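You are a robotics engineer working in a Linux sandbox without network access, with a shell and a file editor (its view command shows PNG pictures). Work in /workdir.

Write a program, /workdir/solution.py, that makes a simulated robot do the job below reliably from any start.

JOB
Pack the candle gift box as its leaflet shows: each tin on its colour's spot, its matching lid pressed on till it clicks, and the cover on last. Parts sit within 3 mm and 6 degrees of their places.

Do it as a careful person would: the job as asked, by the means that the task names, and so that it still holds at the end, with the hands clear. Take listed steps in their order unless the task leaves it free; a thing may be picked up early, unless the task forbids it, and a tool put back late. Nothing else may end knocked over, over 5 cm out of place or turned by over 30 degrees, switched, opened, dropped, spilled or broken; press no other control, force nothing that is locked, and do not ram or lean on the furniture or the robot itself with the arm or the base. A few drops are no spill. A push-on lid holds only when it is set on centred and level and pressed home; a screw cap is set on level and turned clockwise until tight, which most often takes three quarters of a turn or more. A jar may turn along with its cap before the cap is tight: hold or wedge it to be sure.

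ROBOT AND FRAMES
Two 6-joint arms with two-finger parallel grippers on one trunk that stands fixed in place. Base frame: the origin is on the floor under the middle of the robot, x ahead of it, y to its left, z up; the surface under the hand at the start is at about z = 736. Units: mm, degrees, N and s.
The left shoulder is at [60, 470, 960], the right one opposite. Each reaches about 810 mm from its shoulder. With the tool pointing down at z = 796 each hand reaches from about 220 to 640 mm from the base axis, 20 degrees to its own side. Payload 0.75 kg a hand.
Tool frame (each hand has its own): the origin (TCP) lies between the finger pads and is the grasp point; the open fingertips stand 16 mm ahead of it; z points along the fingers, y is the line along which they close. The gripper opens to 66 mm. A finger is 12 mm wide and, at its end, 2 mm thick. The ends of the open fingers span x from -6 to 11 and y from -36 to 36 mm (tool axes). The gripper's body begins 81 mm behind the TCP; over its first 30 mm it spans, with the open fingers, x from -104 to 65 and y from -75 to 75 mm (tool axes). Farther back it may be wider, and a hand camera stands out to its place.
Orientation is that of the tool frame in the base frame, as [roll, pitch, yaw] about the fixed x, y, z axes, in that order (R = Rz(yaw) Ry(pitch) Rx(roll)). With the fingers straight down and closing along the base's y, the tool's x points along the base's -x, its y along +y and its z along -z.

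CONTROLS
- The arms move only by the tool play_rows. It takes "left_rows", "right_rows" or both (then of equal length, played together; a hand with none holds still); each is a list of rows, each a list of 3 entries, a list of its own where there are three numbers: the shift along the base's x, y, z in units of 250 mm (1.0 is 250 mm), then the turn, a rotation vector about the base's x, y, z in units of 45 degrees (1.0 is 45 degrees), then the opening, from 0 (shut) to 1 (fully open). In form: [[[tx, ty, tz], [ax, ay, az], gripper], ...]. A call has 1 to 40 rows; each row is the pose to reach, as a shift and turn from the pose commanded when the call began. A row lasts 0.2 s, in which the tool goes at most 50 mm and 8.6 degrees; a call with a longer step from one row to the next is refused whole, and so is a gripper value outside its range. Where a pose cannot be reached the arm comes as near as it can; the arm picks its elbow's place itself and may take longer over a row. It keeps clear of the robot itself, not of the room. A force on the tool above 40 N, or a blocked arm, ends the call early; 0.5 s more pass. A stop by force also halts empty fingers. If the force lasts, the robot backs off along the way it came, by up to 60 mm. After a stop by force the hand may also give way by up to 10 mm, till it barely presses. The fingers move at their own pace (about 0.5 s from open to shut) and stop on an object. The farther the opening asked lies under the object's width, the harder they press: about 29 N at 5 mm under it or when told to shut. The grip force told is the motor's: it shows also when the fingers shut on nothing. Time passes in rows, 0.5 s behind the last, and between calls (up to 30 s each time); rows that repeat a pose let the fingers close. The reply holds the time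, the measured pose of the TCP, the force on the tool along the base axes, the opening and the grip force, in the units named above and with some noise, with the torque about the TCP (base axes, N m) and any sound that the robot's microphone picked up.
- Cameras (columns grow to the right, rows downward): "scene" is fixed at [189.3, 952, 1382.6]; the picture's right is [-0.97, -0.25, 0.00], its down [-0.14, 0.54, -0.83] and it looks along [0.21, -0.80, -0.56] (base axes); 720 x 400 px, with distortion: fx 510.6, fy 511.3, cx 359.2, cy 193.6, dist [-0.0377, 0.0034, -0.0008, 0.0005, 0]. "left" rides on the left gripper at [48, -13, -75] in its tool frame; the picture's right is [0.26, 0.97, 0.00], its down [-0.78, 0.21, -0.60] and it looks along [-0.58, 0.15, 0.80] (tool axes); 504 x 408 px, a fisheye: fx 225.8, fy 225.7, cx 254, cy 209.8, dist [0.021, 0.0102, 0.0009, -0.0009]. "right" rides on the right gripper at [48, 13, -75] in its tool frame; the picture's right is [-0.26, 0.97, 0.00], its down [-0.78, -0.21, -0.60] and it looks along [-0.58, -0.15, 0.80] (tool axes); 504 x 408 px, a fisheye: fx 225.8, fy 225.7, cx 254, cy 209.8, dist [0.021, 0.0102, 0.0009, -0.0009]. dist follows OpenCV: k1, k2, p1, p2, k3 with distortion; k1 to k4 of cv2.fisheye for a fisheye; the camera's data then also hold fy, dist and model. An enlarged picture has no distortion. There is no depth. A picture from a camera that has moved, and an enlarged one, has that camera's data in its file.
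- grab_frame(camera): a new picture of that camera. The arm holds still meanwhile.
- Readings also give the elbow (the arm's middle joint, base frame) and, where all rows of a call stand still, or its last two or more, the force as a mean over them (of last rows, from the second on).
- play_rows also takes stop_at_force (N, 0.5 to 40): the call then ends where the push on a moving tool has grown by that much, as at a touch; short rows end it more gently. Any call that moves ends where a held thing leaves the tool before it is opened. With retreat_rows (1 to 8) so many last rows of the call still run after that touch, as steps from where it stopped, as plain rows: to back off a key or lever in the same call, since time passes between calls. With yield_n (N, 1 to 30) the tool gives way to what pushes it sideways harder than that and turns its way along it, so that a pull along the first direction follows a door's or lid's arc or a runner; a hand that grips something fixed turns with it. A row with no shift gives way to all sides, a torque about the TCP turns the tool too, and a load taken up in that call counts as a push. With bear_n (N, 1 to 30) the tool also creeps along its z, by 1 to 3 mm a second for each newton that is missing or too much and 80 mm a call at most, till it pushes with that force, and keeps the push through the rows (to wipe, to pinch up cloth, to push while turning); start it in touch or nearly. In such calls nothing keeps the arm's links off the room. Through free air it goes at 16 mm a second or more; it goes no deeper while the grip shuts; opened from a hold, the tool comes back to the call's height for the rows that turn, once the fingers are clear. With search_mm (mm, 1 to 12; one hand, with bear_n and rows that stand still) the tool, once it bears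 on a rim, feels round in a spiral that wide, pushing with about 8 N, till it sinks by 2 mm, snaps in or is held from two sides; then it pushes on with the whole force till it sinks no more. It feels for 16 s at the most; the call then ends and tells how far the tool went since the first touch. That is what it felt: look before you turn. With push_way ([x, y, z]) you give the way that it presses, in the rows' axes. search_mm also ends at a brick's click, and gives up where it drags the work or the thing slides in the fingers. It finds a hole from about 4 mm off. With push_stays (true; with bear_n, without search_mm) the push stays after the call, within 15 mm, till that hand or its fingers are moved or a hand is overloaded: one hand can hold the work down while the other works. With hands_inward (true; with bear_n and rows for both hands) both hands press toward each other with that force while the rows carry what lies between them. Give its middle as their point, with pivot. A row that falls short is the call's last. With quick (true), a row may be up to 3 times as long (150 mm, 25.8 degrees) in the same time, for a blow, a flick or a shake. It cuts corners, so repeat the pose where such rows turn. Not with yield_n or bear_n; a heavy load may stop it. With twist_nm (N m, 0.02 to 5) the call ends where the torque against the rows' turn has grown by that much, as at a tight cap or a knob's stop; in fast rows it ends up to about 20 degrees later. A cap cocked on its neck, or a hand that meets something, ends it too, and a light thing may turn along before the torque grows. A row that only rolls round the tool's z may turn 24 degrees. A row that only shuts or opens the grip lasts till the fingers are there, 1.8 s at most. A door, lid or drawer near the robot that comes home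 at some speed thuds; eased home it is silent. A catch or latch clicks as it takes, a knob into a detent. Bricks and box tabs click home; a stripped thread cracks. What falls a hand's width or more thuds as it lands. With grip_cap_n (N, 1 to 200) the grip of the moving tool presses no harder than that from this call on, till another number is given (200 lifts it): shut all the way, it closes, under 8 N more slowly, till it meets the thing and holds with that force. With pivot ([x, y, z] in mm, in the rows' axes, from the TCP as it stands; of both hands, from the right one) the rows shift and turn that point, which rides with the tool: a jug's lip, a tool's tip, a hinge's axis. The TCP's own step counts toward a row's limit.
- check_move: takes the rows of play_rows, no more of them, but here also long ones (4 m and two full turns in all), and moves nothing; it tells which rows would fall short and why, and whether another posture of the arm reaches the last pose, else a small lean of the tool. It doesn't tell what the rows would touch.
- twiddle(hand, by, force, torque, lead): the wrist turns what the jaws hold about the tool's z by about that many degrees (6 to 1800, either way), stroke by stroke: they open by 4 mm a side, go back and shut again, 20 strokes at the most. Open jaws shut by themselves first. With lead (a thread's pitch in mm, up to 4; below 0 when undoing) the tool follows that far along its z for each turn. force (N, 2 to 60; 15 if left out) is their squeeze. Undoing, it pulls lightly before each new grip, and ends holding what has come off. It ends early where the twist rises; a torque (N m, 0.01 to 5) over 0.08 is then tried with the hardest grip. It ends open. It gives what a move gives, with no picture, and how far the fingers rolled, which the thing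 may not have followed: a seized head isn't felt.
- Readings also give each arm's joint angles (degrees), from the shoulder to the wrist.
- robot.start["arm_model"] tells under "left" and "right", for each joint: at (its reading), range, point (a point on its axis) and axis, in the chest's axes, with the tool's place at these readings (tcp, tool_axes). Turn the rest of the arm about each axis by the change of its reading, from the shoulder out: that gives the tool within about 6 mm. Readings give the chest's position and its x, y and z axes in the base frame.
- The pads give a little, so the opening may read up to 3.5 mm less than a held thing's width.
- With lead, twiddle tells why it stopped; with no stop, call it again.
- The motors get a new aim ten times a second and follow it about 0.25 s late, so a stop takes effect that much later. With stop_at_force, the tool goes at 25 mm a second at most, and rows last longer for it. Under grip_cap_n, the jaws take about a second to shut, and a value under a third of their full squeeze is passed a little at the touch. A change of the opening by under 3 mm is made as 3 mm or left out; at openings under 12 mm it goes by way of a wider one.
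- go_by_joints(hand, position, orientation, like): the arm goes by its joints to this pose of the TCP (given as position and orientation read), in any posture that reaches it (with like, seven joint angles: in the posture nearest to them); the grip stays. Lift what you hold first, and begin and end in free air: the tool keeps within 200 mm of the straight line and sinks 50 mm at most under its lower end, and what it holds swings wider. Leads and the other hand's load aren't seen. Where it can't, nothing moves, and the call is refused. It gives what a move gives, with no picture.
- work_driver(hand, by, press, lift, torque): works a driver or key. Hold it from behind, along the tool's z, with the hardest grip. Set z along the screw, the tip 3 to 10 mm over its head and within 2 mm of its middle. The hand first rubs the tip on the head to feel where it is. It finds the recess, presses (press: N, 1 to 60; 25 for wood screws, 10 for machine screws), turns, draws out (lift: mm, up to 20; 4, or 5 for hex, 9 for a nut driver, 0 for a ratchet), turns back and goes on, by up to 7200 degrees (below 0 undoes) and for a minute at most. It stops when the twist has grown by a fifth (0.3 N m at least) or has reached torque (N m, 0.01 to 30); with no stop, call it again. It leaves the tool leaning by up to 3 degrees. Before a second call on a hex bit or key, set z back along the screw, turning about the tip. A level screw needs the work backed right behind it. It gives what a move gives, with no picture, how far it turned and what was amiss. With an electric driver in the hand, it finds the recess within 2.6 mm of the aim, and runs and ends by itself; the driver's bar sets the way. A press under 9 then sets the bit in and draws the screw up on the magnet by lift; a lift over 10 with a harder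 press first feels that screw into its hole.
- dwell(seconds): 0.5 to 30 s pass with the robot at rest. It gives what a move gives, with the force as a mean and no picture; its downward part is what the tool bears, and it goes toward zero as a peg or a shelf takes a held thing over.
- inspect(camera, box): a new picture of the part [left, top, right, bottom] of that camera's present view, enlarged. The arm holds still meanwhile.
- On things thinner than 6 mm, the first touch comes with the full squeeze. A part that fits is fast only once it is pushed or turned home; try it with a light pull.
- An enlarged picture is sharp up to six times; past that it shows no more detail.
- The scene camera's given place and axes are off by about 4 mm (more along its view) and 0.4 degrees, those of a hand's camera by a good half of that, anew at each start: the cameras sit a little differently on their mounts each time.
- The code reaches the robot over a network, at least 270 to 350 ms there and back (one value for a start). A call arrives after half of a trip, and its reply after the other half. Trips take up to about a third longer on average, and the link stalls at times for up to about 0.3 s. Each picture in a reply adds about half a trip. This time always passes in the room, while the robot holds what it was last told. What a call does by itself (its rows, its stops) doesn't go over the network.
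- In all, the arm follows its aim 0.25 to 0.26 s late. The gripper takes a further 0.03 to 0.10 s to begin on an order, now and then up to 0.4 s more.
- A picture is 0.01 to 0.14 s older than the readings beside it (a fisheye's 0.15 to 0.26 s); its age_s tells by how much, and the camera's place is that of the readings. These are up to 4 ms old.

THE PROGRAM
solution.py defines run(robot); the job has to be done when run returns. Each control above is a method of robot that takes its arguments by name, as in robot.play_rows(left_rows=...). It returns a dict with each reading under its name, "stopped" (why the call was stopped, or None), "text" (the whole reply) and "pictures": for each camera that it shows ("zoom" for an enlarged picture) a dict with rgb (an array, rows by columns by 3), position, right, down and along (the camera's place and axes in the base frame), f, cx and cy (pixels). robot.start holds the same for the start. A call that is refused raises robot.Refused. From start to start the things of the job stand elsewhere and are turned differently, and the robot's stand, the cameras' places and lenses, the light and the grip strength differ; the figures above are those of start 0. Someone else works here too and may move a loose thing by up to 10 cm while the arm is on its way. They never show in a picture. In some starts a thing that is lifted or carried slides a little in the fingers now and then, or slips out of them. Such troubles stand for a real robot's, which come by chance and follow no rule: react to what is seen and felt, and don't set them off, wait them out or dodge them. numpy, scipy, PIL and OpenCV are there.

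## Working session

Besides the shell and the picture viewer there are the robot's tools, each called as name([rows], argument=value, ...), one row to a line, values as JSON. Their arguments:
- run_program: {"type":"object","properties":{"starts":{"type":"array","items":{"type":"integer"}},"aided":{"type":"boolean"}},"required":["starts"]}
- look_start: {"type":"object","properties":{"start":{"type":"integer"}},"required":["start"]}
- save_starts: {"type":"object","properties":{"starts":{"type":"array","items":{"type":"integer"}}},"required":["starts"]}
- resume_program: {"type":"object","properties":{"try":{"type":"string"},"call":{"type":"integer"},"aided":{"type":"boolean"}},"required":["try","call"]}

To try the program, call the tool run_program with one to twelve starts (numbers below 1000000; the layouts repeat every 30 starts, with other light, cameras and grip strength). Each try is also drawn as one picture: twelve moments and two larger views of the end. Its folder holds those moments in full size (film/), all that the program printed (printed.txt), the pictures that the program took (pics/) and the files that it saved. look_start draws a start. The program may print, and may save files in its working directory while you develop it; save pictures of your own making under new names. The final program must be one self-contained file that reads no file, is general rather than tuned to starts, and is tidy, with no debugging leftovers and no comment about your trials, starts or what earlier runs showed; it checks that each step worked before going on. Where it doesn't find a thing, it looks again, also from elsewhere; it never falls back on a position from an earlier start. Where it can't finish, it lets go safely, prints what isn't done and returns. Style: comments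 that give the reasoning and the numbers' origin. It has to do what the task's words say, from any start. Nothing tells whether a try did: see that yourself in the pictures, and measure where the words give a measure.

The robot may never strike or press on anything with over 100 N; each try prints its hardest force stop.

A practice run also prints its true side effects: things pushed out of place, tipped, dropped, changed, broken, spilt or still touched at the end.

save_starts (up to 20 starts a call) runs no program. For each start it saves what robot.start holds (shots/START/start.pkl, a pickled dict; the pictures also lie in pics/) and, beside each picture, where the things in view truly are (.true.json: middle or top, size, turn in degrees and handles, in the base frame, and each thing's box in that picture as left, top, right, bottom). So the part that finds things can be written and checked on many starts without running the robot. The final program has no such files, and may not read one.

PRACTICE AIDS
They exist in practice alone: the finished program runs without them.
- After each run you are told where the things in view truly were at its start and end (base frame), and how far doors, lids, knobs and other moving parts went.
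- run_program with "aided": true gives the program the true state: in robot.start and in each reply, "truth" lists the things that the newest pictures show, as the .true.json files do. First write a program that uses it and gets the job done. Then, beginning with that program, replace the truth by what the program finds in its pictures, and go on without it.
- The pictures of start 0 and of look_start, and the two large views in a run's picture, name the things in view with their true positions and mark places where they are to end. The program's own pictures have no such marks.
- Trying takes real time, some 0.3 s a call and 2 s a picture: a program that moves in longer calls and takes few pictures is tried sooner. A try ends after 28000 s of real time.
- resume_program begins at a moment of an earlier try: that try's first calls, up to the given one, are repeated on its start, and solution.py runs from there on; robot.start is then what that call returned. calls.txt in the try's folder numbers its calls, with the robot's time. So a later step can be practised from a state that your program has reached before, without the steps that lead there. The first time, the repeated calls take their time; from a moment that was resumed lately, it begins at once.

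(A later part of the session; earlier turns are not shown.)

```bash
cd /workdir && cat src/80_job.py
```

```text
# ---------------------------------------------------------------- handling

# Views as (x, y, height over the table, heading, lean). They differ in every joint,
# which is what tells the joints' errors apart.
SURVEY = {
    "right": [(400, -200, 150, 70, 15), (430, -60, 140, 35, 25), (440, -230, 150, -45, 5),
              (400, -50, 130, 90, 20), (420, -200, 150, 20, -5), (330, -250, 190, 0, 10)],
    "left": [(330, 330, 190, 0, 10), (400, 380, 150, 45, 5), (380, 180, 140, -30, 25),
             (400, 200, 130, -90, 20), (370, 300, 150, -70, 10), (400, 300, 150, -20, -5)],
}
PARK = {"left": (290, 440, 220, 0, 0), "right": (290, -420, 220, 0, 0)}
# One view takes in some 200 mm of table round the spot that it faces.
SEARCH_SPOTS = grid((310, 490, 670), range(-280, 460, 180), 0)
# Distances and leans at which a spot shows just short of the fingertips, clear of them.
GLANCES = ((20, 0), (70, 15), (130, 30), (210, 40))
WATCHES = ((250, 40), (250, 30), (250, 20), (310, 40), (310, 28), (370, 40))   # the same for a hand that watches the other, outside of its sweep
FINGERTIP = np.array([7.0, 0.0, 15.7])


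def in_hand(body, watched=True):
    """The doubt about a held thing; the pads fix it along their own line.

    The hand's own camera cannot tell a thing's tilt, and sees a divider only edge on.
    Unless the other hand watches, it is best to trust the grip in these.
    """
    if body.kind == "divider":
        return spread(1.5, 0.4, 1.5, 1, 1.5, 0.7) * (1 if watched else 0.1)
    return spread(2, 1, 2, *((1.5, 2.5) if watched else (0.4, 0.4)), 0 if body.colour else 1.5)


class Hands:
    """The single actions: looking, taking, setting down and pressing."""

    def __init__(self, robot):
        self.scene = scene = Scene(robot)
        self.robot, self.world, self.arms, self.planner = robot, scene.world, scene.arms, Planner(scene)

    def view(self, x, y, height, yaw, lean):
        return pose((x, y, self.scene.table.local[2, 3] + height), tool_axes(yaw, lean))

    def other(self, arm):
        return self.arms["left" if arm.hand == "right" else "right"]

    def travel(self, arm, goal):
        arm.go(*self.planner.route(arm, goal))

    def park(self, arm):
        goal = self.view(*PARK[arm.hand])
        if norm(goal[:3, 3] - arm.pose[:3, 3]) > 30:
            self.travel(arm, goal)

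    def make_way(self, arm, point):
        """Park the other arm, unless it is a good way off on its own side."""
        side = 1 if arm.hand == "left" else -1
        if side * (point[1] - self.other(arm).pose[1, 3]) < 330:
            self.park(self.other(arm))

    # -- looking

    def survey(self):
        scene = self.scene
        for hand, arm in self.arms.items():
            scene.digest(scene.take(arm, self.robot.start["pictures"][hand]))
        for hand, views in SURVEY.items():
            arm = self.arms[hand]
            self.other(arm).go(self.view(*PARK[self.other(arm).hand]))
            for view in views:
                arm.go(self.view(*view))
                scene.look(arm)
        scene.calibrate()

    def glance(self, point, turn=0):
        """Look at a spot with whichever hand gets nearest; gives a list of at most one picture."""
        for distance, lean in GLANCES:
            for arm in sorted(self.arms.values(), key=lambda a: norm(a.shoulder - point)):
                goal = self.planner.viewpoint(arm, point, distance, lean, turn)
                if goal is not None:
                    self.make_way(arm, goal[:3, 3])
                    arm.opening = 1.0
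                    self.travel(arm, goal)
                    return [self.scene.look(arm)]
        return []

    def find(self, body):
        """Look for a thing where it last was, then all over the table."""
        scene, last = self.scene, apply(body.pose, body.middle)
        note('FIND', body.name, last)  # DEV
        # Far from the kit there may be a wall or other people's things.
        kit = [*self.planner.ground, *(b.pose[:2, 3] for b in scene.things if b.known and b is not scene.leaflet)]
        spots = [spot for spot in SEARCH_SPOTS if not kit or norm(kit - spot[:2], axis=1).min() < 130]
        spots.sort(key=lambda spot: norm((spot - last)[:2]))
        for spot in ([last] if body.known else []) + spots:
            pictures = self.glance(spot)
            if not pictures:
                continue
            if scene.seen(body) and not body.upset:
                return
            # One view can only hint at how a thing lies; it takes others to be sure.
            T = scene.seek_fallen(body, pictures) if body.kind in GRIPS else None
            if T is None and spot is not last:
                continue
            pictures = pictures if T is None else []
            for turn in (40, -40, 0):
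                if len(pictures) < 3:
                    pictures += self.glance(spot if T is None else apply(T, body.middle), turn)
                if scene.seen(body) and not body.upset:
                    return
            T = scene.seek_fallen(body, pictures) if body.kind in GRIPS and pictures else None
            if T is not None:
                scene.adopt(body, T, pictures)
                return
            if body.parent is scene.box:    # it was seen to go in, and it lies nowhere near: it is hidden
                body.astray = False
                return
        raise Trouble(f"the {body.name} is nowhere to be seen")

    def post_watcher(self, arm, seat):
        """Have the other hand's camera face a seat from the side; gives that arm or None."""
        watcher = self.other(arm)
        for distance, lean in WATCHES:
            goal = self.planner.viewpoint(watcher, seat.pose[:3, 3], distance, lean)
            if goal is not None and norm(goal[:3, 3] - arm.pose[:3, 3]) > 230:
                if norm(goal[:3, 3] - watcher.pose[:3, 3]) > 15:
                    self.travel(watcher, goal)
                return watcher
        return None

    # -- taking

    def clasp(self, body, move):
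        """Close the fingers on a thing as planned; gives its pose in the hand."""
        scene, (_, arm, grip, held, _) = self.scene, move
        tool = self.planner.stance(arm, body, held, body.pose, grip.gap)[1]
        if tool is None:
            raise Trouble(f"the {body.name} cannot be taken as planned")
        on_body = inv(body.pose) @ tool
        clear = min(apply(body.pose, body.corners)[:, 2].max() - apply(tool, PAD)[2], 20) + 9
        # The fingers come down on either side of the thing, also if it is tilted.
        way = unit(UP - tool[2, 1] * tool[:3, 1])

        def goal(height):
            return pose(way * height) @ body.pose @ on_body @ inv(arm.tool.local)

        def look():
            scene.look(arm)
            # From close by, the hand shades and mirrors in the thing, so fewer edges show.
            if not scene.seen(body, rigour=0.7) or norm((body.pose @ on_body - tool)[:3, 3]) > 10:
                body.astray = not scene.seen(body)
                raise Trouble(f"the {body.name} is not where it was")

        self.make_way(arm, tool[:3, 3])
        arm.opening = 1.0
        self.travel(arm, goal(clear + 25))
        look()
        arm.opening = grip.gap / FULL_GAP
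        arm.go(goal(clear), step=12, learn=0.8)
        look()
        arm.settle(goal(clear), 2.0)
        arm.go(goal(0), step=6)
        arm.settle(goal(0), 1.3)
        arm.grip(0, grip_cap_n=grip.force)
        note('gripped', body.name, arm.gap, tw(twist_to(arm.pose, goal(0))), arm.force)  # DEV
        # The pads give, so the gap reads up to 3.5 mm less than the width.
        if not max(0.6, grip.width - 3.5) < arm.gap < grip.width + 1.5:
            body.upset = body.parent is scene.table and body.kind in GRIPS
            raise Trouble(f"the fingers did not close well on the {body.name}")
        local = inv(arm.tool.pose) @ body.pose @ on_body @ held
        local[1, 3] -= apply(local, grip.point)[1]
        return local

    def take(self, body, move):
        arm = move.arm
        self.world.put(body, arm.tool, 0.4 * in_hand(body, not body.colour), self.clasp(body, move))
        arm.held, arm.held_gap, arm.held_width, body.play = body, arm.gap, move.grip.width, in_hand(body)

    def slide(self, body, move):
        """Draw a thing over the table to a seat near by."""
        arm = move.arm
        self.clasp(body, move)
        body.astray = True
        arm.go(flat(*(move.seat.pose - body.pose)[:2, 3], 0.5) @ arm.pose, step=5, learn=0)
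        self.world.put(body, self.scene.table, standing(body), move.seat.local)
        arm.grip(move.grip.gap)
        arm.go(raised(arm.pose, 40), step=10, learn=0)
        arm.grip(FULL_GAP)
        self.scene.look(arm)

    # -- setting down

    def set_down(self, arm, seat, carry=True):
        """Bring the held thing to a seat, let it in, let go, and see that it sits there."""
        scene, body = self.scene, arm.held
        gap = arm.held_width + LET_GO
        tool = self.planner.stance(arm, body, body.local, seat.pose, gap, (1, 0.5, 0.1))[1] if carry else arm.pose
        if tool is None:
            raise Trouble(f"the {body.name} cannot be put there as it is held")
        local = seat.local @ flat(0, 0, 0, yaw_of(inv(seat.pose) @ tool @ body.local))
        if not body.colour:
            local = local @ flat(0, 0, 0, -wrap(yaw_of(local) - yaw_of(seat.local), 180))
        holder = next((b for b in (scene.box, scene.rack) if b in seat.parent.lineage()), None)
        # Lids and the cover hide their seats from the hand's own camera. Tins have room to spare.
        watched = holder is scene.box and body.kind not in ("tin", "candle")

        def goal(height):
            return raised(seat.parent.pose @ local @ inv(arm.tool.local @ body.local), height)

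        def look():
            pictures, seen = [], holder is None
            if watcher:
                corners = body.bounds.corners
                pictures.append(scene.peer(watcher, np.vstack([apply(body.pose, corners), apply(seat.pose, corners)])))
                note('  peer', scene.report.get(body), scene.report.get(holder), 'off', tw(twist_to(np.eye(4), inv(seat.parent.pose @ local) @ body.pose)))  # DEV
                seen = seen or scene.seen(holder)
            pictures.append(scene.look(arm))
            note('  own', scene.report.get(body), scene.report.get(seat.parent), 'off', tw(twist_to(np.eye(4), inv(seat.parent.pose @ local) @ body.pose)), 'slid', arm.held and tw(twist_to(first, body.local)), arm.gap, arm.force)  # DEV
            if arm.held and not (seen or scene.seen(holder)) and (watcher or scene.missed(holder)):
                holder.astray = True
                raise Trouble(f"the {holder.name} is not where it was")
            return pictures

        def follow():
            self.world.loosen(body, 0.3 * in_hand(body, watcher))
            look()

        first = body.local  # DEV
        if carry:
            arm.go(raised(arm.pose, 25), step=10, learn=0.8)
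        watcher = self.post_watcher(arm, seat) if watched else None
        if carry:
            if not watcher:
                self.make_way(arm, seat.pose[:3, 3])
            self.travel(arm, goal(seat.mouth + 22))
            if watched and not watcher:     # this hand has only now left the watcher's place
                watcher = self.post_watcher(arm, seat)
            self.world.loosen(body, in_hand(body, watcher))
            look()
            arm.go(goal(seat.mouth + 6), step=8, learn=0.8)
        follow()
        self.let_in(arm, seat, goal, follow)
        if seat.middle:
            self.true_up(arm, seat, follow)

        arm.held = None
        on_table = seat.parent is scene.table
        off = apply(inv(seat.parent.pose) @ body.pose, body.middle) - apply(local, body.middle)
        shift = flat(*off[:2]) if on_table or seat.middle else np.eye(4)
        play = seat.play if not on_table else standing(body) if tilt_of(local) < 1 else anyhow(body)
        self.world.put(body, seat.parent, play, shift @ local)
        arm.grip(gap, grip_cap_n=200)
        arm.go(raised(arm.pose, 28 if tilt_of(local) < 1 else 45), step=10, learn=0)
        arm.grip(FULL_GAP)
        if seat.parent is scene.box:
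            scene.packed(body)
        pictures = look()
        found = scene.gauge(body, pictures[::-1] if body.kind == "divider" else pictures)
        note('placed', body.name, np.array(seat.error(body, body.pose)))  # DEV
        if on_table:    # unless it stands on its foot, it may have toppled or rolled
            body.upset = found is None or tilt_of(local) > 1
        elif found is None or not seat.takes(body, body.parent.pose @ found):
            self.unseat(body, found)
            raise Trouble(f"the {body.name} does not sit right")

    def put_by(self, arm):
        """The last resort: lower a held thing onto whatever is under it, and let go."""
        height = np.inf
        while arm.pose[2, 3] < height - 1.5:
            height = arm.pose[2, 3]
            arm.go(raised(arm.pose, -7), step=7, learn=0)
        self.unseat(arm.held)
        arm.held = None
        arm.grip(arm.held_width + LET_GO + 4, grip_cap_n=200)
        arm.back_off(50)

    def unseat(self, body, local=None):
        """Give up what is assumed about a thing, so that it is looked at afresh."""
        T = body.parent.pose @ (body.local if local is None else local)
        self.world.put(body, self.scene.table, anyhow(body), inv(self.scene.table.pose) @ T)
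        body.astray = body.upset = True

    def let_in(self, arm, seat, goal, follow):
        """Line the held thing up and lower it in stages; where it catches, lift and try again.

        The arm yields 1 mm to 1.4 N, so a stage of 9 mm presses with 13 N at most.
        """
        body, on_table = arm.held, seat.parent is self.scene.table
        for attempt in range(8 if body.kind == "divider" else 4):
            arm.settle(goal(seat.mouth + 2), seat.within, 6)
            for height in [*np.arange(seat.mouth - 9, 4, -9), 0.7 if seat.middle else -1.5]:
                arm.go(goal(height), step=20, learn=0)
                short = arm.pose[2, 3] - goal(height)[2, 3]
                note('  down', float(height), 'short', float(short), arm.force)  # DEV
                if short > 7 or short > 4 and arm.force[2] > 4.5:
                    break
            else:
                if arm.pose[2, 3] - goal(0)[2, 3] > 2:
                    arm.push(apply(arm.pose, PAD), -4 * UP)
                    note('  shove', arm.pose[2, 3] - goal(0)[2, 3], arm.force)  # DEV
            for holder in (self.scene.box, self.scene.rack):
                if holder in seat.parent.lineage():
                    self.world.loosen(holder, 0.4 * standing(holder))
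            follow()
            _, height, turn = seat.error(body, body.pose)
            # On the bare table, what stops a thing early can only be its own lowest corner.
            if height < seat.proud + 6 * attempt * on_table and (on_table or turn < 5):
                return
            note('BLOCKED')  # DEV
            arm.go(goal(seat.mouth + 7), step=8, learn=0)
            follow()
        raise Trouble(f"the {body.name} does not go in")

    def true_up(self, arm, seat, follow):
        """Shift a thing that is in, and still held, to the middle of its compartment."""
        body, box = arm.held, self.scene.box
        for _ in range(4):
            offset = (apply(box.pose, (*seat.middle, 0)) - apply(body.pose, body.middle))[:2]
            note('  true', offset)  # DEV
            if norm(offset) < 1.1:
                return
            arm.edge(flat(*offset, 0.5 - seat.error(body, body.pose)[1]) @ arm.pose, 0.9)
            if body.kind == "lid":      # it takes its tin along
                seat.parent.local = flat(*(inv(box.pose) @ body.pose)[:2, 3], BOX_FLOOR)
            follow()

    def press(self, arm, lid):
        """Press on a lid's middle with the shut fingertips, harder and harder till it clicks."""
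        axes, top = arm.pose[:3, :3], apply(lid.pose, UP * LID_HEIGHT)

        def goal(height):
            return pose(top + UP * height, axes) @ pose(-FINGERTIP)

        arm.grip(0)
        arm.go(goal(8), step=8, learn=0.8)
        arm.settle(goal(3), 1.5)
        # Push fits take up to about 25 N, and the robot stops at 40 N.
        for force in (7, 12, 18, 24, 29, 34):
            if not arm.clicked:
                arm.push(top, arm.force * (0.3, 0.3, 1) - UP * force)
                note('PUSH', force, arm.force, tw(twist_to(goal(0), arm.pose)))  # DEV
        arm.go(goal(22), step=10, learn=0)
        arm.grip(FULL_GAP)
```

```bash
cd /workdir && cat src/90_run.py devtail.py
```

```text
# ---------------------------------------------------------------- the job

TURNS = 10          # actions spent on one part before the job is given up
CENTRED = 2.0       # mm; leaves a millimetre of the allowed three for the cameras' error
# Shifts of the box (mm), all well short of the 5 cm by which a thing may end out of place.
DRAWS = ((-33, 8), (-22, 22), (-22, -22), (-18, 0), (0, 28))


class Job(Hands):
    """Works through the leaflet, always at the first step that is not seen to be done."""

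    def __init__(self, robot):
        super().__init__(robot)
        scene, box, depth = self.scene, self.scene.box, BOX_RIM - BOX_FLOOR
        places = [flat(WELL_MIDDLE, 0, BOX_FLOOR)] + [flat(x, 0, BOX_FLOOR, 90) for x in CROSSINGS]
        # How well each is lined up is about half of its clearance.
        self.seats = {d: Seat(box, T, depth, 0.8, play=spread(0.5, 0.3, 0, 0.6, 0, 0.15))
                      for d, T in zip(scene.dividers, places)}
        for c, tin in scene.tins.items():
            self.seats[tin] = Seat(box, flat(*SPOTS[c], BOX_FLOOR), depth, 1.1,
                                   play=spread(1.2, 1.2, 0, 0, 0, 0), middle=SPOTS[c])
        for c, lid in scene.lids.items():
            # An unpressed lid rests 1.5 mm high.
            self.seats[lid] = Seat(scene.tins[c], flat(0, 0, LID_SEAT + 1.5), TIN_TOP - LID_SEAT, 0.9, 4.0,
                                   middle=SPOTS[c])
        pocket = (np.mean(POCKET_X), 0)
        self.seats[scene.matchbox] = Seat(box, flat(*pocket, BOX_FLOOR, 90), depth, 1.1,
                                          play=spread(1.5, 1, 0, 0, 0, 0.8), middle=pocket)
        self.seats[scene.cover] = Seat(box, flat(0, 0, COVER_SEAT), 32, 1.0,
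                                       play=spread(0.8, 0.8, 0, 0, 0, 0.5), middle=(0, 0))
        self.current = None     # the part that is being worked on
        self.box_home = None    # where the box stood before it was first drawn
        self.turns = dict.fromkeys([*self.seats, None], 0)
        self.centrings = dict.fromkeys(self.seats, 0)

    def is_in(self, body):
        seat = self.seats[body]
        return body.parent is seat.parent and seat.error(body, body.pose)[0] < PITCH / 2

    def is_askew(self, body):
        """Neither in a seat nor standing on the table."""
        return body.parent is self.scene.table and (tilt_of(body.local) > 1 or body.local[2, 3] > 1)

    def is_done(self, body):
        if body.kind == "lid":
            return body not in self.scene.things
        seat, allowed = self.seats[body], CENTRED if self.centrings[body] < 2 else 3.0
        return self.is_in(body) and (not seat.middle or seat.error(body, body.pose)[0] < allowed)

    def to_do(self):
        """The contents are checked before the cover goes on; after that they are hidden."""
        return [] if self.is_in(self.scene.cover) else [body for body in self.seats if not self.is_done(body)]

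    def take_stock(self):
        """Find whatever is missing. A part that lies in its seat belongs to it."""
        scene = self.scene
        # What has fallen comes first, as it may hide other things; a fallen cover can hide them all.
        for body in sorted(scene.things, key=lambda b: not b.upset):
            if not body.known or body.upset or body.astray and not self.is_askew(scene.cover):
                self.find(body)
        for body, seat in self.seats.items():
            if body.parent is scene.table and seat.takes(body, body.pose):
                E = inv(seat.pose) @ body.pose
                self.world.put(body, seat.parent, seat.play, seat.local @ flat(*E[:2, 3] * bool(seat.middle)))
                if seat.parent is scene.box:
                    scene.packed(body)

    def plan(self, body):
        """The next move toward its seat for a part that is about upright."""
        if tilt_of(body.pose) > UPRIGHT:
            return Move()
        stops = self.planner.free_seats(body, self.arms.values())
        if body.kind == "divider":  # it stands only in a slot, so it is passed on by the slot of its twin
            stops = [self.seats[d] for d in self.scene.dividers if d.solids is body.solids and not self.is_in(d)]
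        return self.planner.deliver(body, self.seats[body], stops)

    def choose(self, bodies):
        """Tins may go in in any order, and so may lids: one that is hard to get at waits,
        since the others may be in its way."""
        best = (bodies[0], Move())
        for body in bodies:
            move = self.plan(body)
            note('PLAN', body.name, move.cost, move.arm and (move.arm.hand, round(180 - tilt_of(move.held)), move.seat.parent.name, move.seat.pose[:2, 3], round(tilt_of(move.seat.pose))))  # DEV
            if move.cost < EASY:
                return body, move
            if move.cost < best[1].cost:
                best = (body, move)
        return best

    def bring(self, body, move):
        if not move.arm:
            body.astray = True
            raise Trouble(f"no arm can bring the {body.name} to its place")
        note('MOVE', body.name, move.cost, move.seat.parent.name, round(tilt_of(move.seat.pose)))  # DEV
        self.take(body, move)
        move.arm.clicked = False
        self.set_down(move.arm, move.seat)
        if body.kind == "lid" and self.is_in(body):
            self.close(move.arm, body)

    def close(self, arm, lid):
        """Press a lid home. The click counts, even if the move then goes wrong."""
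        tin = lid.parent
        try:
            self.press(arm, lid)
        finally:
            if arm.clicked:
                self.scene.closed(tin, lid)
        self.world.loosen(tin, tin.play)
        self.scene.look(arm)
        note('closed', self.scene.report.get(tin), np.array(self.seats[tin].error(tin, tin.pose)))  # DEV
        if not arm.clicked:
            raise Trouble(f"the {lid.name} did not click")

    def centre(self, body):
        """Shift a part to the middle of its compartment without taking it out."""
        seat = self.seats[body]._replace(mouth=0, within=0.8)
        note('CENTRE', body.name, seat.error(body, body.pose)[0])  # DEV
        self.centrings[body] += 1
        move = self.planner.deliver(body, seat, [])
        if not move.arm:
            raise Trouble(f"no hand gets at the {body.name}")
        self.take(body, move)
        self.set_down(move.arm, seat, carry=False)

    def draw_box(self, body, cost):
        """Draw the box nearer if that makes a hard move much easier; tells if it did."""
        scene, planner, box = self.scene, self.planner, self.scene.box
        contents, start = [b for b in scene.things if box in b.lineage()], box.local
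        home = start[:2, 3] if self.box_home is None else self.box_home
        for shift in DRAWS:
            seat = Seat(scene.table, flat(*home + shift, 0, yaw_of(start)))
            if planner.room(apply(seat.pose, skin(grid(*map(both, BOX_HALF), 10), 8)), 5, contents) > 0:
                box.local = seat.local
                easier = self.plan(body).cost < cost - 8
                box.local = start
                move = planner.join(box, planner.holds(box, box.pose, WALL_GRIPS), seat)
                if easier and move.arm:
                    note('DRAW', shift, move.cost)  # DEV
                    self.box_home = home
                    self.slide(box, move)
                    return True
        return False

    def contents_in_order(self):
        """The last chance to see the contents, before the cover hides them."""
        for body in self.scene.things:
            if body.parent is self.scene.box:
                self.world.loosen(body, 0.5 * body.play)
        for turn in (25, -25):
            self.glance(self.scene.box.pose[:3, 3], turn)
        self.take_stock()
        return self.to_do() == [self.scene.cover]

    def advance(self):
        """Do one action toward the first step that is not done."""
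        # What has fallen is first stood on the table, so that what it fell on can be checked.
        for body in filter(self.is_askew, self.to_do()):
            self.current, move = body, self.planner.clearing(body)
            if move.arm:
                self.bring(body, move)
                return
        self.current = body = self.to_do()[0]
        if self.is_in(body) and body.kind != "lid":
            self.centre(body)
        elif body is not self.scene.cover or self.contents_in_order():
            rest = [b for b in self.to_do()[1:] if b.colour and b.kind == body.kind and not self.is_in(b)]
            self.current, move = self.choose([body] + rest)
            if move.cost < HARD or not self.draw_box(self.current, move.cost):
                self.bring(self.current, move)

    def spare_seat(self, arm):
        """Somewhere to put a held thing aside, the way up that it is held."""
        scene, body = self.scene, arm.held
        if body.kind == "divider":
            return Seat(scene.rack, flat(0, RACK_SLOTS[scene.dividers.index(body)], RACK_FLOOR), 9, 0.8, play=IN_RACK)
        for seat in self.planner.free_seats(body, self.arms.values()):
            if tilt_of(body.pose) > 45:
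                seat = laid(body, seat, resting(body.pose))
            if self.planner.stance(arm, body, body.local, seat.pose, FULL_GAP)[0] < FAIR:
                return seat
        raise Trouble(f"there is no room for the {body.name}")

    def recover(self, last_resort):
        """Get both hands empty and into free air."""
        for arm in self.arms.values():
            if arm.held and not arm.holds():
                self.unseat(arm.held)
                arm.held = None
            if not arm.held and arm.opening == 0:
                arm.grip(arm.gap + LET_GO + 2, grip_cap_n=200)
            if arm.stopped or arm.pose[2, 3] < self.scene.table.local[2, 3] + BOW_TOP:
                arm.back_off(35)
        for arm in self.arms.values():
            if arm.held and last_resort:
                self.put_by(arm)
            elif arm.held:
                self.set_down(arm, self.spare_seat(arm))

    def work(self):
        self.survey()
        setbacks = 0    # in a row, without the hands coming free in between
        while True:
            self.current = None
            try:
                if setbacks:
                    self.recover(setbacks > 2)
                setbacks = 0
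                self.take_stock()
                if not len(self.planner.ground):
                    self.planner.map_table()
                    self.scene.leaflet.worth = 0
                if not self.to_do():
                    return
                self.advance()
            except Trouble as trouble:
                note('TROUBLE', trouble)  # DEV
                print(f"Setback: {trouble}")
                setbacks += 1
            self.turns[self.current] += 1
            if self.turns[self.current] >= TURNS:
                return

    def finish(self):
        for attempt in range(3):
            try:
                self.recover(attempt > 0)
                for arm in self.arms.values():
                    self.park(arm)
                break
            except Trouble as trouble:
                print(f"Setback while clearing the hands: {trouble}")
        left = self.to_do()
        print("Not done: " + ", ".join(body.name for body in left) if left else "The gift box is packed.")


def run(robot):
    job = Job(robot)
    try:
        job.work()
    except Exception as error:      # whatever it is, the hands must still let go
        note(traceback.format_exc())  # DEV
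        print(f"The job was broken off: {error!r}")
    job.finish()
import re,pickle,time,traceback
np.set_printoptions(suppress=True,precision=2,linewidth=200,legacy="1.25")
LOG=[];DEV={'t':0,'truth':{},'n':0,'save':True,'out':[]}
def note(*a):
    DEV['out'].append(f"[{len(LOG)-1} {DEV['t']:.0f}s] "+' '.join(f'{x:.2f}' if isinstance(x,float) else re.sub(r'(\.\d\d)\d+',r'\1',re.sub(r' +',' ',str(x))) for x in a))
    if not DEV['save']: print(DEV['out'][-1])
def tw(t): return np.r_[t[:3],degrees(t[3:])]
def tname(n): return {'teal gift box':'box','teal box cover':'cover','long matchbox':'matchbox'}.get(n) or n.replace('candle ','').replace('tin lid','lid')
class Logged:
    def __init__(s,robot):
        s.r=robot;s.start=robot.start;s.Refused=robot.Refused;LOG.append(('start',{},robot.start));s.see(robot.start)
    def see(s,r):
        DEV['t']=r.get('t',DEV['t'])
        for t in r.get('truth') or []: DEV['truth'][tname(t['name'])]=t
    def __getattr__(s,n):
        def f(**k):
            try: r=getattr(s.r,n)(**k)
            except s.Refused as e:
                LOG.append((n,k,str(e)));note('REFUSED',e);raise
            LOG.append((n,k,r));s.see(r)
            if n not in('grab_frame','inspect','check_move'):
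                x=[l for l in r['text'].split('\n') if not l.startswith(('t:','left_','right_','chest','left joints','right joints','stops so far','stopped'))]
                if x: note('TEXT',x)
            return r
        return f
def overlay(pic,W,sc=2):
    im=cv2.resize(pic.rgb.astype(np.uint8),None,fx=sc,fy=sc,interpolation=cv2.INTER_CUBIC)
    if hasattr(W,'last'):
        e,off,s,miss,found=W.last
        for p,f in zip(e['pixels']+e['across']*(off-miss)[:,:1],found): cv2.circle(im,tuple(((p+.5)*sc-.5).round().astype(int)),1,(0,255,0) if f else(255,0,0),-1)
    return im
_digest=Scene.digest
def digest(S,pic,search=True):
    arm=pic.arm;t0=time.time();L=arm.tool.pose;_digest(S,pic,search);tr=DEV['truth'];DEV['S']=S
    im=overlay(pic,S.world);DEV.setdefault('ov',{})[len(LOG)-1]=cv2.imencode('.jpg',im[...,::-1])[1]
    er={b.name:apply(b.pose,b.middle*(0,0,1))[:2]-tr[b.name]['centre'][:2] for b in S.things if b.known and b.name in tr and S.seen(b)}
    x=''
    if er and 'box' in tr:
        E=np.array(list(er.values()));x=f"err {np.median(E,0).round(1)} spread {norm(E-np.median(E,0),axis=1).max():.1f} dz {S.table.local[2,3]-tr['box']['foot_top_z'][0]:.1f}"
    note('  look',arm.hand,f'{time.time()-t0:.1f}s jump',tw(twist_to(L,arm.tool.pose)).round(1),x,'missed',[(b.name,S.report[b][0],round(S.report[b][1],2).item()) for b in S.things if S.missed(b)],*(['unknown',u] if (u:=[b.name for b in S.things if not b.known]) else []))
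    return pic
Scene.digest=digest
def verdict():
    """worst true offsets of the parts in the box frame, each from the last picture that showed it with the box"""
    rel={}
    for n,k,r in LOG:
        tr=isinstance(r,dict) and r.get('pictures') and r.get('truth') or []
        b=[t for t in tr if t['name']=='teal gift box']
        if not b: continue
        b=b[0];B=flat(*b['centre'][:2],b['foot_top_z'][0],b['yaw'])
        for t in tr:
            n=tname(t['name']);p=apply(inv(B),t['centre']);c=n.split()[0]
            w=(*SPOTS[c],24 if 'tin' in n else 40) if c in SPOTS and n.split()[-1] in('tin','lid') else {'matchbox':(91,0,24),'cover':(0,0,44),'long divider':(-13.5,0,17)}.get(n)
            if n=='short divider' and norm(p[:2])<70: n+=str(int(p[0]>-13));w=(CROSSINGS[p[0]<-13 and 1 or 0],0,17)
            if w: rel[n]=(round(norm(p-w),1),t['tilt'])
    if rel: print('TRUE',len(rel),sorted(rel.items(),key=lambda x:-x[1][0])[:3],'tilt',max(v[1] for v in rel.values()))
    o='\n'.join(DEV['out']);print({k:o.count('] '+k) for k in('BLOCKED','CENTRE','FIND','REFIT','DRAW')})
_run=run
def run(robot):
    try: _run(Logged(robot))
    except Exception: note(traceback.format_exc());print(traceback.format_exc()[-200:])
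    finally:
        try: verdict()
        except Exception: print(traceback.format_exc()[-200:])
        if DEV['save']:
            open('notes.txt','w').write('\n'.join(DEV['out'])+'\n');pickle.dump(DEV.get('ov'),open('ov.pkl','wb'))
            for n,k,r in LOG:
                if isinstance(r,dict):
                    for p in r.get('pictures',{}).values(): p['rgb']=None
            pickle.dump(LOG,open('log.pkl','wb'))
```

```bash
cd /workdir && cat src/50_arm.py; cat pl2.py; cat n.sh ed.py
```

```text
# ---------------------------------------------------------------- the arms

class Trouble(Exception):
    """A step did not go as planned."""


JOINTS = [0, 1, 3, 4, 5, 6]     # the third of the seven readings belongs to no joint
WRIST_LENGTH = 200.0            # wrist to TCP, from the arm model
REACH = (180.0, 598.0)          # shoulder to wrist; the arm is straight at 606 mm
FULL_GAP = 66.0
TOUCH = 7.0                     # N upward; friction alone shows as 3 N
STRAIGHT_DOWN = np.diag([-1.0, 1.0, -1.0])
# A joint stops short of its aim by its friction, and hangs below it by its load
# (for a lever of 500 mm). Both were measured by swinging the joints to and fro.
FRICTION = radians([0.18, 0.68, 0.38, 0.12, 0.10, 0.22])
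SAG = radians([0.0, 1.15, 0.7, 3.0, 1.5, 0.0])
# N mm a radian, from how far the joints gave way under a push of 35 N.
STIFFNESS = np.array([240, 240, 240, 60, 70, 60]) * 1000.0
# The cameras' places in the tool frame, as the task gives them.
LENS_PLACE = {"left": (48, -13, -75), "right": (48, 13, -75)}


def tool_axes(yaw, lean):
    """Fingers down, camera facing yaw, the wrist leaning back from there (degrees).

    The fingers always close along a level line, so upright things stay upright.
    """
    return rot(UP * radians(yaw)) @ rot((0, -radians(lean), 0)) @ STRAIGHT_DOWN


def heading(T):
    """The yaw of tool_axes for a tool pose."""
    return degrees(np.arctan2(-T[0, 1], T[1, 1]))


def wrist_of(T):
    return T[:3, 3] - WRIST_LENGTH * T[:3, 2]


class Arm:
    """One arm. Its joints' zero errors and its camera's seat are part of the estimate."""

    solids, known = (), True

    def __init__(self, robot, world, hand):
        self.robot, self.world, self.hand = robot, world, hand
        start, model = robot.start, robot.start["arm_model"][hand]
        chest = np.array(start["chest position"], float)
        self.zero = radians(model["at"])[JOINTS]
        self.limits = radians(model["range"])[JOINTS]
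        self.points = np.array(model["point"])[JOINTS] + chest
        self.axes = unit(np.array(model["axis"])[JOINTS])
        self.home = pose(model["tcp"] + chest, squared_up(np.array(model["tool_axes"]).T))
        self.shoulder = self.points[1]
        self.q = self.zero.copy()
        self.read(start)
        self.mount = inv(self.chain(self.q)[0]) @ Picture(self, start["pictures"][hand]).read

        self.parent = world.add("stand", [], None, pose(self.shoulder), spread(2, 2, 1, 0.6, 0.6, 0.3))
        self.offsets = np.zeros(6)
        world.enrol(self, radians([1.2, 0.7, 0.7, 3.5, 2.0, 2.0]))
        # However the joints are off, the fingertips are within some 5 mm of their reading.
        J, own = self.chain(self.q)[1][:3], np.ix_(self.index, self.index)
        world.cov[own] = inv(inv(world.cov[own]) + J.T @ J / 5 ** 2)
        self.tool = world.add("palm", [block(*b, "blind") for b in PALM], self, np.eye(4), np.zeros(6))
        self.lens = world.add("lens", [], self.tool, pose(LENS_PLACE[hand], self.mount[:3, :3]),
                              spread(1.8, 1.8, 2.2, 0.3, 0.3, 0.3))
        self.fingers = {s: world.add("finger", finger_solids(s), self.tool, np.eye(4), np.zeros(6))
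                        for s in (-1, 1)}
        self.set_fingers()

        # Rows count from the commanded pose, which is not told. At the start it points
        # straight down, and the arm hangs below it by its sag.
        aim = self.chain(self.q + self.sag(self.q))[0]
        self.command = pose(aim[:3, 3], tool_axes(heading(aim), 0))
        self.side = np.zeros(6)         # which way each joint last moved, from -1 to 1
        self.trim = np.zeros((2, 6))    # learnt extra aim, after moving down and after up
        self.opening = 1.0
        self.held, self.held_gap, self.held_width = None, 0.0, 0.0
        self.clicked = self.stopped = False

    # -- kinematics

    def chain(self, q):
        """The tool's pose, its Jacobian and the joints' axes for these angles."""
        T, points, axes = np.eye(4), [], []
        for axis, point, turn in zip(self.axes, self.points, q - self.zero):
            points.append(apply(T, point))
            axes.append(T[:3, :3] @ axis)
            R = rot(axis * turn)
            T = T @ pose(point - R @ point, R)
        T, axes = T @ self.home, np.array(axes)
        return T, np.c_[np.cross(axes, T[:3, 3] - np.array(points)), axes].T

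    def solve(self, T, q):
        """Joint angles near q for a pose of the bare chain, or None."""
        q = q.copy()
        for _ in range(40):
            now, J = self.chain(q)
            error = twist_to(now, T)
            if np.abs(error).max() < 1e-5:
                return q
            step = np.linalg.lstsq(J, error, rcond=None)[0]
            q += step * min(1.0, 0.3 / np.abs(step).max())
        return None

    def stand(self):
        return self.parent.pose @ pose(-self.shoulder)

    def true_pose(self, q):
        return self.stand() @ self.chain(q + self.offsets)[0]

    @property
    def pose(self):
        return self.true_pose(self.q)

    def sensitivity(self, points, pulls):
        (T, J), S = self.chain(self.q + self.offsets), self.stand()
        pulls, arms = pulls @ S[:3, :3], apply(inv(S), points) - T[:3, 3]
        return np.c_[pulls, np.cross(arms, pulls)] @ J

    def correct(self, change):
        self.offsets = self.offsets + change

    def lineage(self):
        return [self, self.parent]

    def stretch(self, T):
        return norm(wrist_of(T) - self.parent.local[:3, 3])

    def angles_for(self, T, near=None, margin=0.0):
        """The readings at which the tool truly has this pose, or None."""
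        near = self.zero if near is None else near
        q = self.solve(inv(self.stand()) @ T, near + self.offsets)
        if q is None:
            return None
        q -= self.offsets
        margin = radians(0.3 + margin)
        return q if ((q > self.limits[:, 0] + margin) & (q < self.limits[:, 1] - margin)).all() else None

    def reaches(self, T, margin=0.0):
        """In reach, and clear of the straight wrist, where it would flip (mm, degrees)."""
        if not REACH[0] < self.stretch(T) < REACH[1] - margin:
            return False
        q = self.angles_for(T, margin=0.5 + 0.35 * margin)
        return q is not None and q[4] > radians(8 + 0.4 * margin)

    def sag(self, q):
        """The hand's weight acts about 120 mm behind the TCP."""
        T, J = self.chain(q)
        return SAG * (J[2] + np.cross(J[3:].T, -120 * T[:3, 2])[:, 2]) / 500

    # -- moving

    def read(self, reply):
        h = self.hand
        T = pose(reply[h + "_position"],
                 Rotation.from_euler("xyz", reply[h + "_orientation"], degrees=True).as_matrix())
        self.q = radians(reply[h + "_joint angles"])[JOINTS]
        self.refine(T)
        self.gap = reply[h + "_finger_gap"]
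        self.force = np.array(reply[h + "_ft_force"], float)

    def refine(self, T):
        """Angles are told to 0.1 degrees, a millimetre at the tool; a pose tells them finer."""
        q = self.solve(T, self.q)
        if q is not None:
            self.q = q

    def set_fingers(self):
        for side, finger in self.fingers.items():
            finger.local = pose((0, side * self.gap / 2, 0))

    def aim(self, q):
        """The pose to command so that the joints come to rest at q."""
        up = (1 + self.side) / 2
        extra = self.sag(q) + FRICTION * self.side + (1 - up) * self.trim[0] + up * self.trim[1]
        return self.chain(q + extra)[0]

    def send(self, aims, **options):
        """Play commanded poses, split up as the limits of rows and calls demand."""
        steps, last = [], self.command
        for aim in aims:
            twist = twist_to(last, aim)
            n = int(max(norm(twist[:3]) / 48, degrees(norm(twist[3:])) / 8.4)) + 1
            steps += [twisted(last, twist * (i + 1) / n) for i in range(n)]
            last = aim
        for first in range(0, len(steps), 40):
            part = steps[first:first + 40]
            twists = [twist_to(self.command, T) for T in part]
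            rows = [[(t[:3] / 250).tolist(), (degrees(t[3:]) / 45).tolist(), float(self.opening)]
                    for t in twists]
            try:
                reply = self.robot.play_rows(**{self.hand + "_rows": rows}, **options)
            except self.robot.Refused as refusal:
                raise Trouble(f"a move was refused: {refusal}") from None
            self.read(reply)
            self.set_fingers()
            self.command = part[-1]
            self.clicked |= any(sound in str(reply.get("heard")) for sound in ("snap", "click"))
            if reply["stopped"]:
                # The robot now takes the measured pose for the commanded one.
                self.command, self.stopped = self.chain(self.q)[0], True
                raise Trouble(reply["stopped"].split(";")[0])
            if self.held and not self.holds():
                raise Trouble(f"the {self.held.name} has slipped out")
        return reply

    def holds(self):
        """Fingers that lose a thing close further."""
        return self.gap > max(0.4 * self.held_gap, self.held_gap - 6)

    def back_off(self, height):
        """Rise from a stop into free air, and tell from the joints what is commanded."""
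        q = self.q
        self.send([raised(self.command, height * u) for u in (0.25, 0.5, 0.75, 1, 1, 1)])
        self.side = np.clip((self.q - q) / radians(0.3), -1, 1)
        self.command, self.stopped = self.aim(self.q), False

    def follow(self, path, rest=2, learn=0.5):
        """Go through joint angles, aiming past each joint's friction; learn from the miss."""
        aims, last = [], self.q
        for q in path:
            before = self.side
            self.side = np.clip(before + (q - last) / radians(0.08), -1, 1)
            if not aims and np.abs((self.side - before) * FRICTION).max() > radians(0.3):
                aims.append(self.aim(last))     # take up the slack, so that all start together
            aims.append(self.aim(q))
            last = q
        start = self.q
        self.send(aims + aims[-1:] * rest)
        moved = (np.abs(self.side) == 1) & (np.ptp([start, *path], axis=0) > radians(0.25))
        miss = np.clip(last - self.q, -radians(1), radians(1)) * moved
        # A joint that never stirred lacked aim toward its goal, whichever way it was led last.
        side = np.where(np.abs(self.q - start) < radians(0.04), np.sign(miss), self.side)
        same = np.array([side < 0, side > 0])
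        self.trim = np.clip(self.trim + learn * miss * np.where(same, 1, 0.4), -0.08, 0.08)

    def line(self, start, goal, step):
        """Poses from start to goal, easing in and out. The wrist goes straight, so it
        stays in reach; the tool's height changes evenly."""
        turn = heading(goal) - heading(start)
        lean = rotvec(rot(-UP * radians(turn)) @ goal[:3, :3] @ start[:3, :3].T)
        length = max(norm(goal[:3, 3] - start[:3, 3]), 6 * np.hypot(turn, degrees(norm(lean))))
        n = int(1.3 * length / step) + 1
        poses = []
        for u in np.arange(1, n + 1) / n:
            u -= 0.3 * np.sin(2 * np.pi * u) / (2 * np.pi)
            R = rot(UP * radians(turn) * u) @ rot(lean * u) @ start[:3, :3]
            place = (1 - u) * wrist_of(start) + u * wrist_of(goal) + WRIST_LENGTH * R[:, 2]
            place[2] = (1 - u) * start[2, 3] + u * goal[2, 3]
            poses.append(pose(place, R))
        return poses

    def go(self, *goals, step=40.0, rest=2, learn=0.5):
        """Move the tool through true poses, step mm a row at most."""
        path, q, start = [], self.q, self.pose
        for goal in goals:
            for T in self.line(start, goal, step):
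                q = self.angles_for(T, q)
                if q is None:
                    raise Trouble(f"the {self.hand} arm cannot reach {T[:3, 3].round()}")
                path.append(q)
            start = goal
        self.follow(path, rest, learn)

    def settle(self, goal, within, tries=3):
        """Come to rest on a pose in free air, every joint ready to go on downward.

        An approach from the same side repeats within a millimetre, so each one is
        trimmed by the miss of the one before. After so many tries less and less is asked.
        """
        q, above = self.angles_for(goal, self.q), self.angles_for(raised(goal, 5), self.q)
        if q is None or above is None:
            raise Trouble(f"the {self.hand} arm cannot reach {goal[:3, 3].round()}")
        down = q - above
        side = np.where(np.abs(down) > radians(0.04), np.sign(down), np.where(self.side < 0, -1, 1))
        for attempt in range(tries + 10):
            error, allowed = twist_to(self.pose, goal), within * 1.2 ** max(0, attempt - tries)
            note('  settle', attempt, tw(error))  # DEV
            if norm(error[:2]) < allowed and abs(error[2]) < 1.5 * allowed and norm(error[3:]) < allowed / 80:
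                return
            if self.force[2] > TOUCH and error[2] < -2:
                raise Trouble(f"something is in the {self.hand} hand's way")
            past = np.clip(side * (self.q - q), 0, radians(0.7))
            back = side * (np.maximum(np.abs(down), radians(0.25)) + past)
            self.follow([q - back, q - back, q - back / 2, q], learn=max(0.3, 1 / (attempt + 1.5)))

    def edge(self, goal, within, tries=6):
        """Creep the last millimetres to a pose where there is no room to take a run-up."""
        for _ in range(tries):
            self.go(goal, learn=0.4)
            error = twist_to(self.pose, goal)
            note('  edge', tw(error), self.force)  # DEV
            if norm(error[:2]) < within and error[2] > -2 * within:
                return

    def grip(self, gap, **options):
        """Set the fingers' gap (mm) with the arm at rest."""
        self.opening = float(np.clip(gap / FULL_GAP, 0, 1))
        return self.send([self.command] * 3, **options)

    def push(self, point, more):
        """Add a force at a point of the hand that is in touch, without slipping sideways."""
        torque = self.sensitivity(point[None], np.asarray(more, float)[None])[0]
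        q = self.solve(self.command, self.q)
        aims = [self.chain(q + torque / STIFFNESS * u)[0] for u in (0.33, 0.67, 1, 1, 1)]
        return self.send(aims)
"""righting plans for random fallen things"""
from pl import *
def fall(a):
    n,seed,kind,tilt=a;DEV['save']=True;J=setup(n,seed);S=J.scene;P=J.planner;rg=J.rg;out=[];dry(J,out)
    c=COLOURS[rg.integers(6)];b={'tin':S.tins[c],'lid':S.lids[c],'matchbox':S.matchbox}[kind]
    for o in list(J.seats):
        if o is b: break
        J.world.put(o,J.seats[o].parent,FIXED,J.seats[o].local)
        if o.kind=='lid': S.closed(o.parent,o)
    while 1:
        u=rg.random();p=u*b.pose[:2,3]+(1-u)*S.box.pose[:2,3]+rg.normal(size=2)*45
        s=laid(b,Seat(S.table,flat(*p)),rot(UP*rg.random()*7)@rot((radians(tilt),0,0)))
        pts=apply(s.pose,np.vstack([b.corners,b.middle]));pts[:,2]=np.maximum(pts[:,2],S.table.local[2,3]+8)
        if P.room(pts,0,[b])>1 and S.box.bounds.distance(apply(inv(S.box.pose),pts)).min()>0: break
    J.world.put(b,S.table,FIXED,s.local);t0=time.process_time();st=[]
    for k in range(5):
        m=P.clearing(b)
        if not m.arm: break
        J.bring(b,m);st.append(f'{m.arm.hand[0]}{180-tilt_of(m.held):.0f}>{tilt_of(b.pose):.0f}c{m.cost:.0f}')
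        if not J.is_askew(b): break
    return not J.is_askew(b),a[:2],p.round(),round(time.process_time()-t0),st
if __name__=='__main__':
    with mp.Pool(2) as Q: R=Q.map(fall,[(n%20,n,sys.argv[1],int(sys.argv[2])) for n in range(int(sys.argv[3]))],1)
    print(sys.argv[1:],'ok',sum(r[0] for r in R),'steps',np.bincount([len(r[4]) for r in R]),'tmax',max(r[3] for r in R),[' '.join(r[4]) for r in R[:8]],'fails',[r[1:] for r in R if not r[0]][:8])
# n.sh RUN from to [grep -v pattern]
awk -v a=$2 -v b=$3 '{n=substr($1,2)+0} n>=a&&n<=b' runs/$1/notes.txt | grep -v "${4:-] *look}" | sed 's/ [0-9]*s\]/]/; s/ \+/ /g; s/\[ /[/g; s/ \]/]/g; s/\(\.[0-9]\)[0-9]\([] ]\)/\1\2/g' | cut -c1-${5:-170}
import re
def sub(f,a,b,n=1):
    t=open('/workdir/src/'+f).read();assert t.count(a)>=1,(f,a);assert n==0 or t.count(a)==n,(f,a,t.count(a));open('/workdir/src/'+f,'w').write(t.replace(a,b))
def between(f,a,b,new):
    t=open('/workdir/src/'+f).read();i=t.index(a);j=t.index(b,i) if b else len(t);open('/workdir/src/'+f,'w').write(t[:i]+new+t[j:])
```

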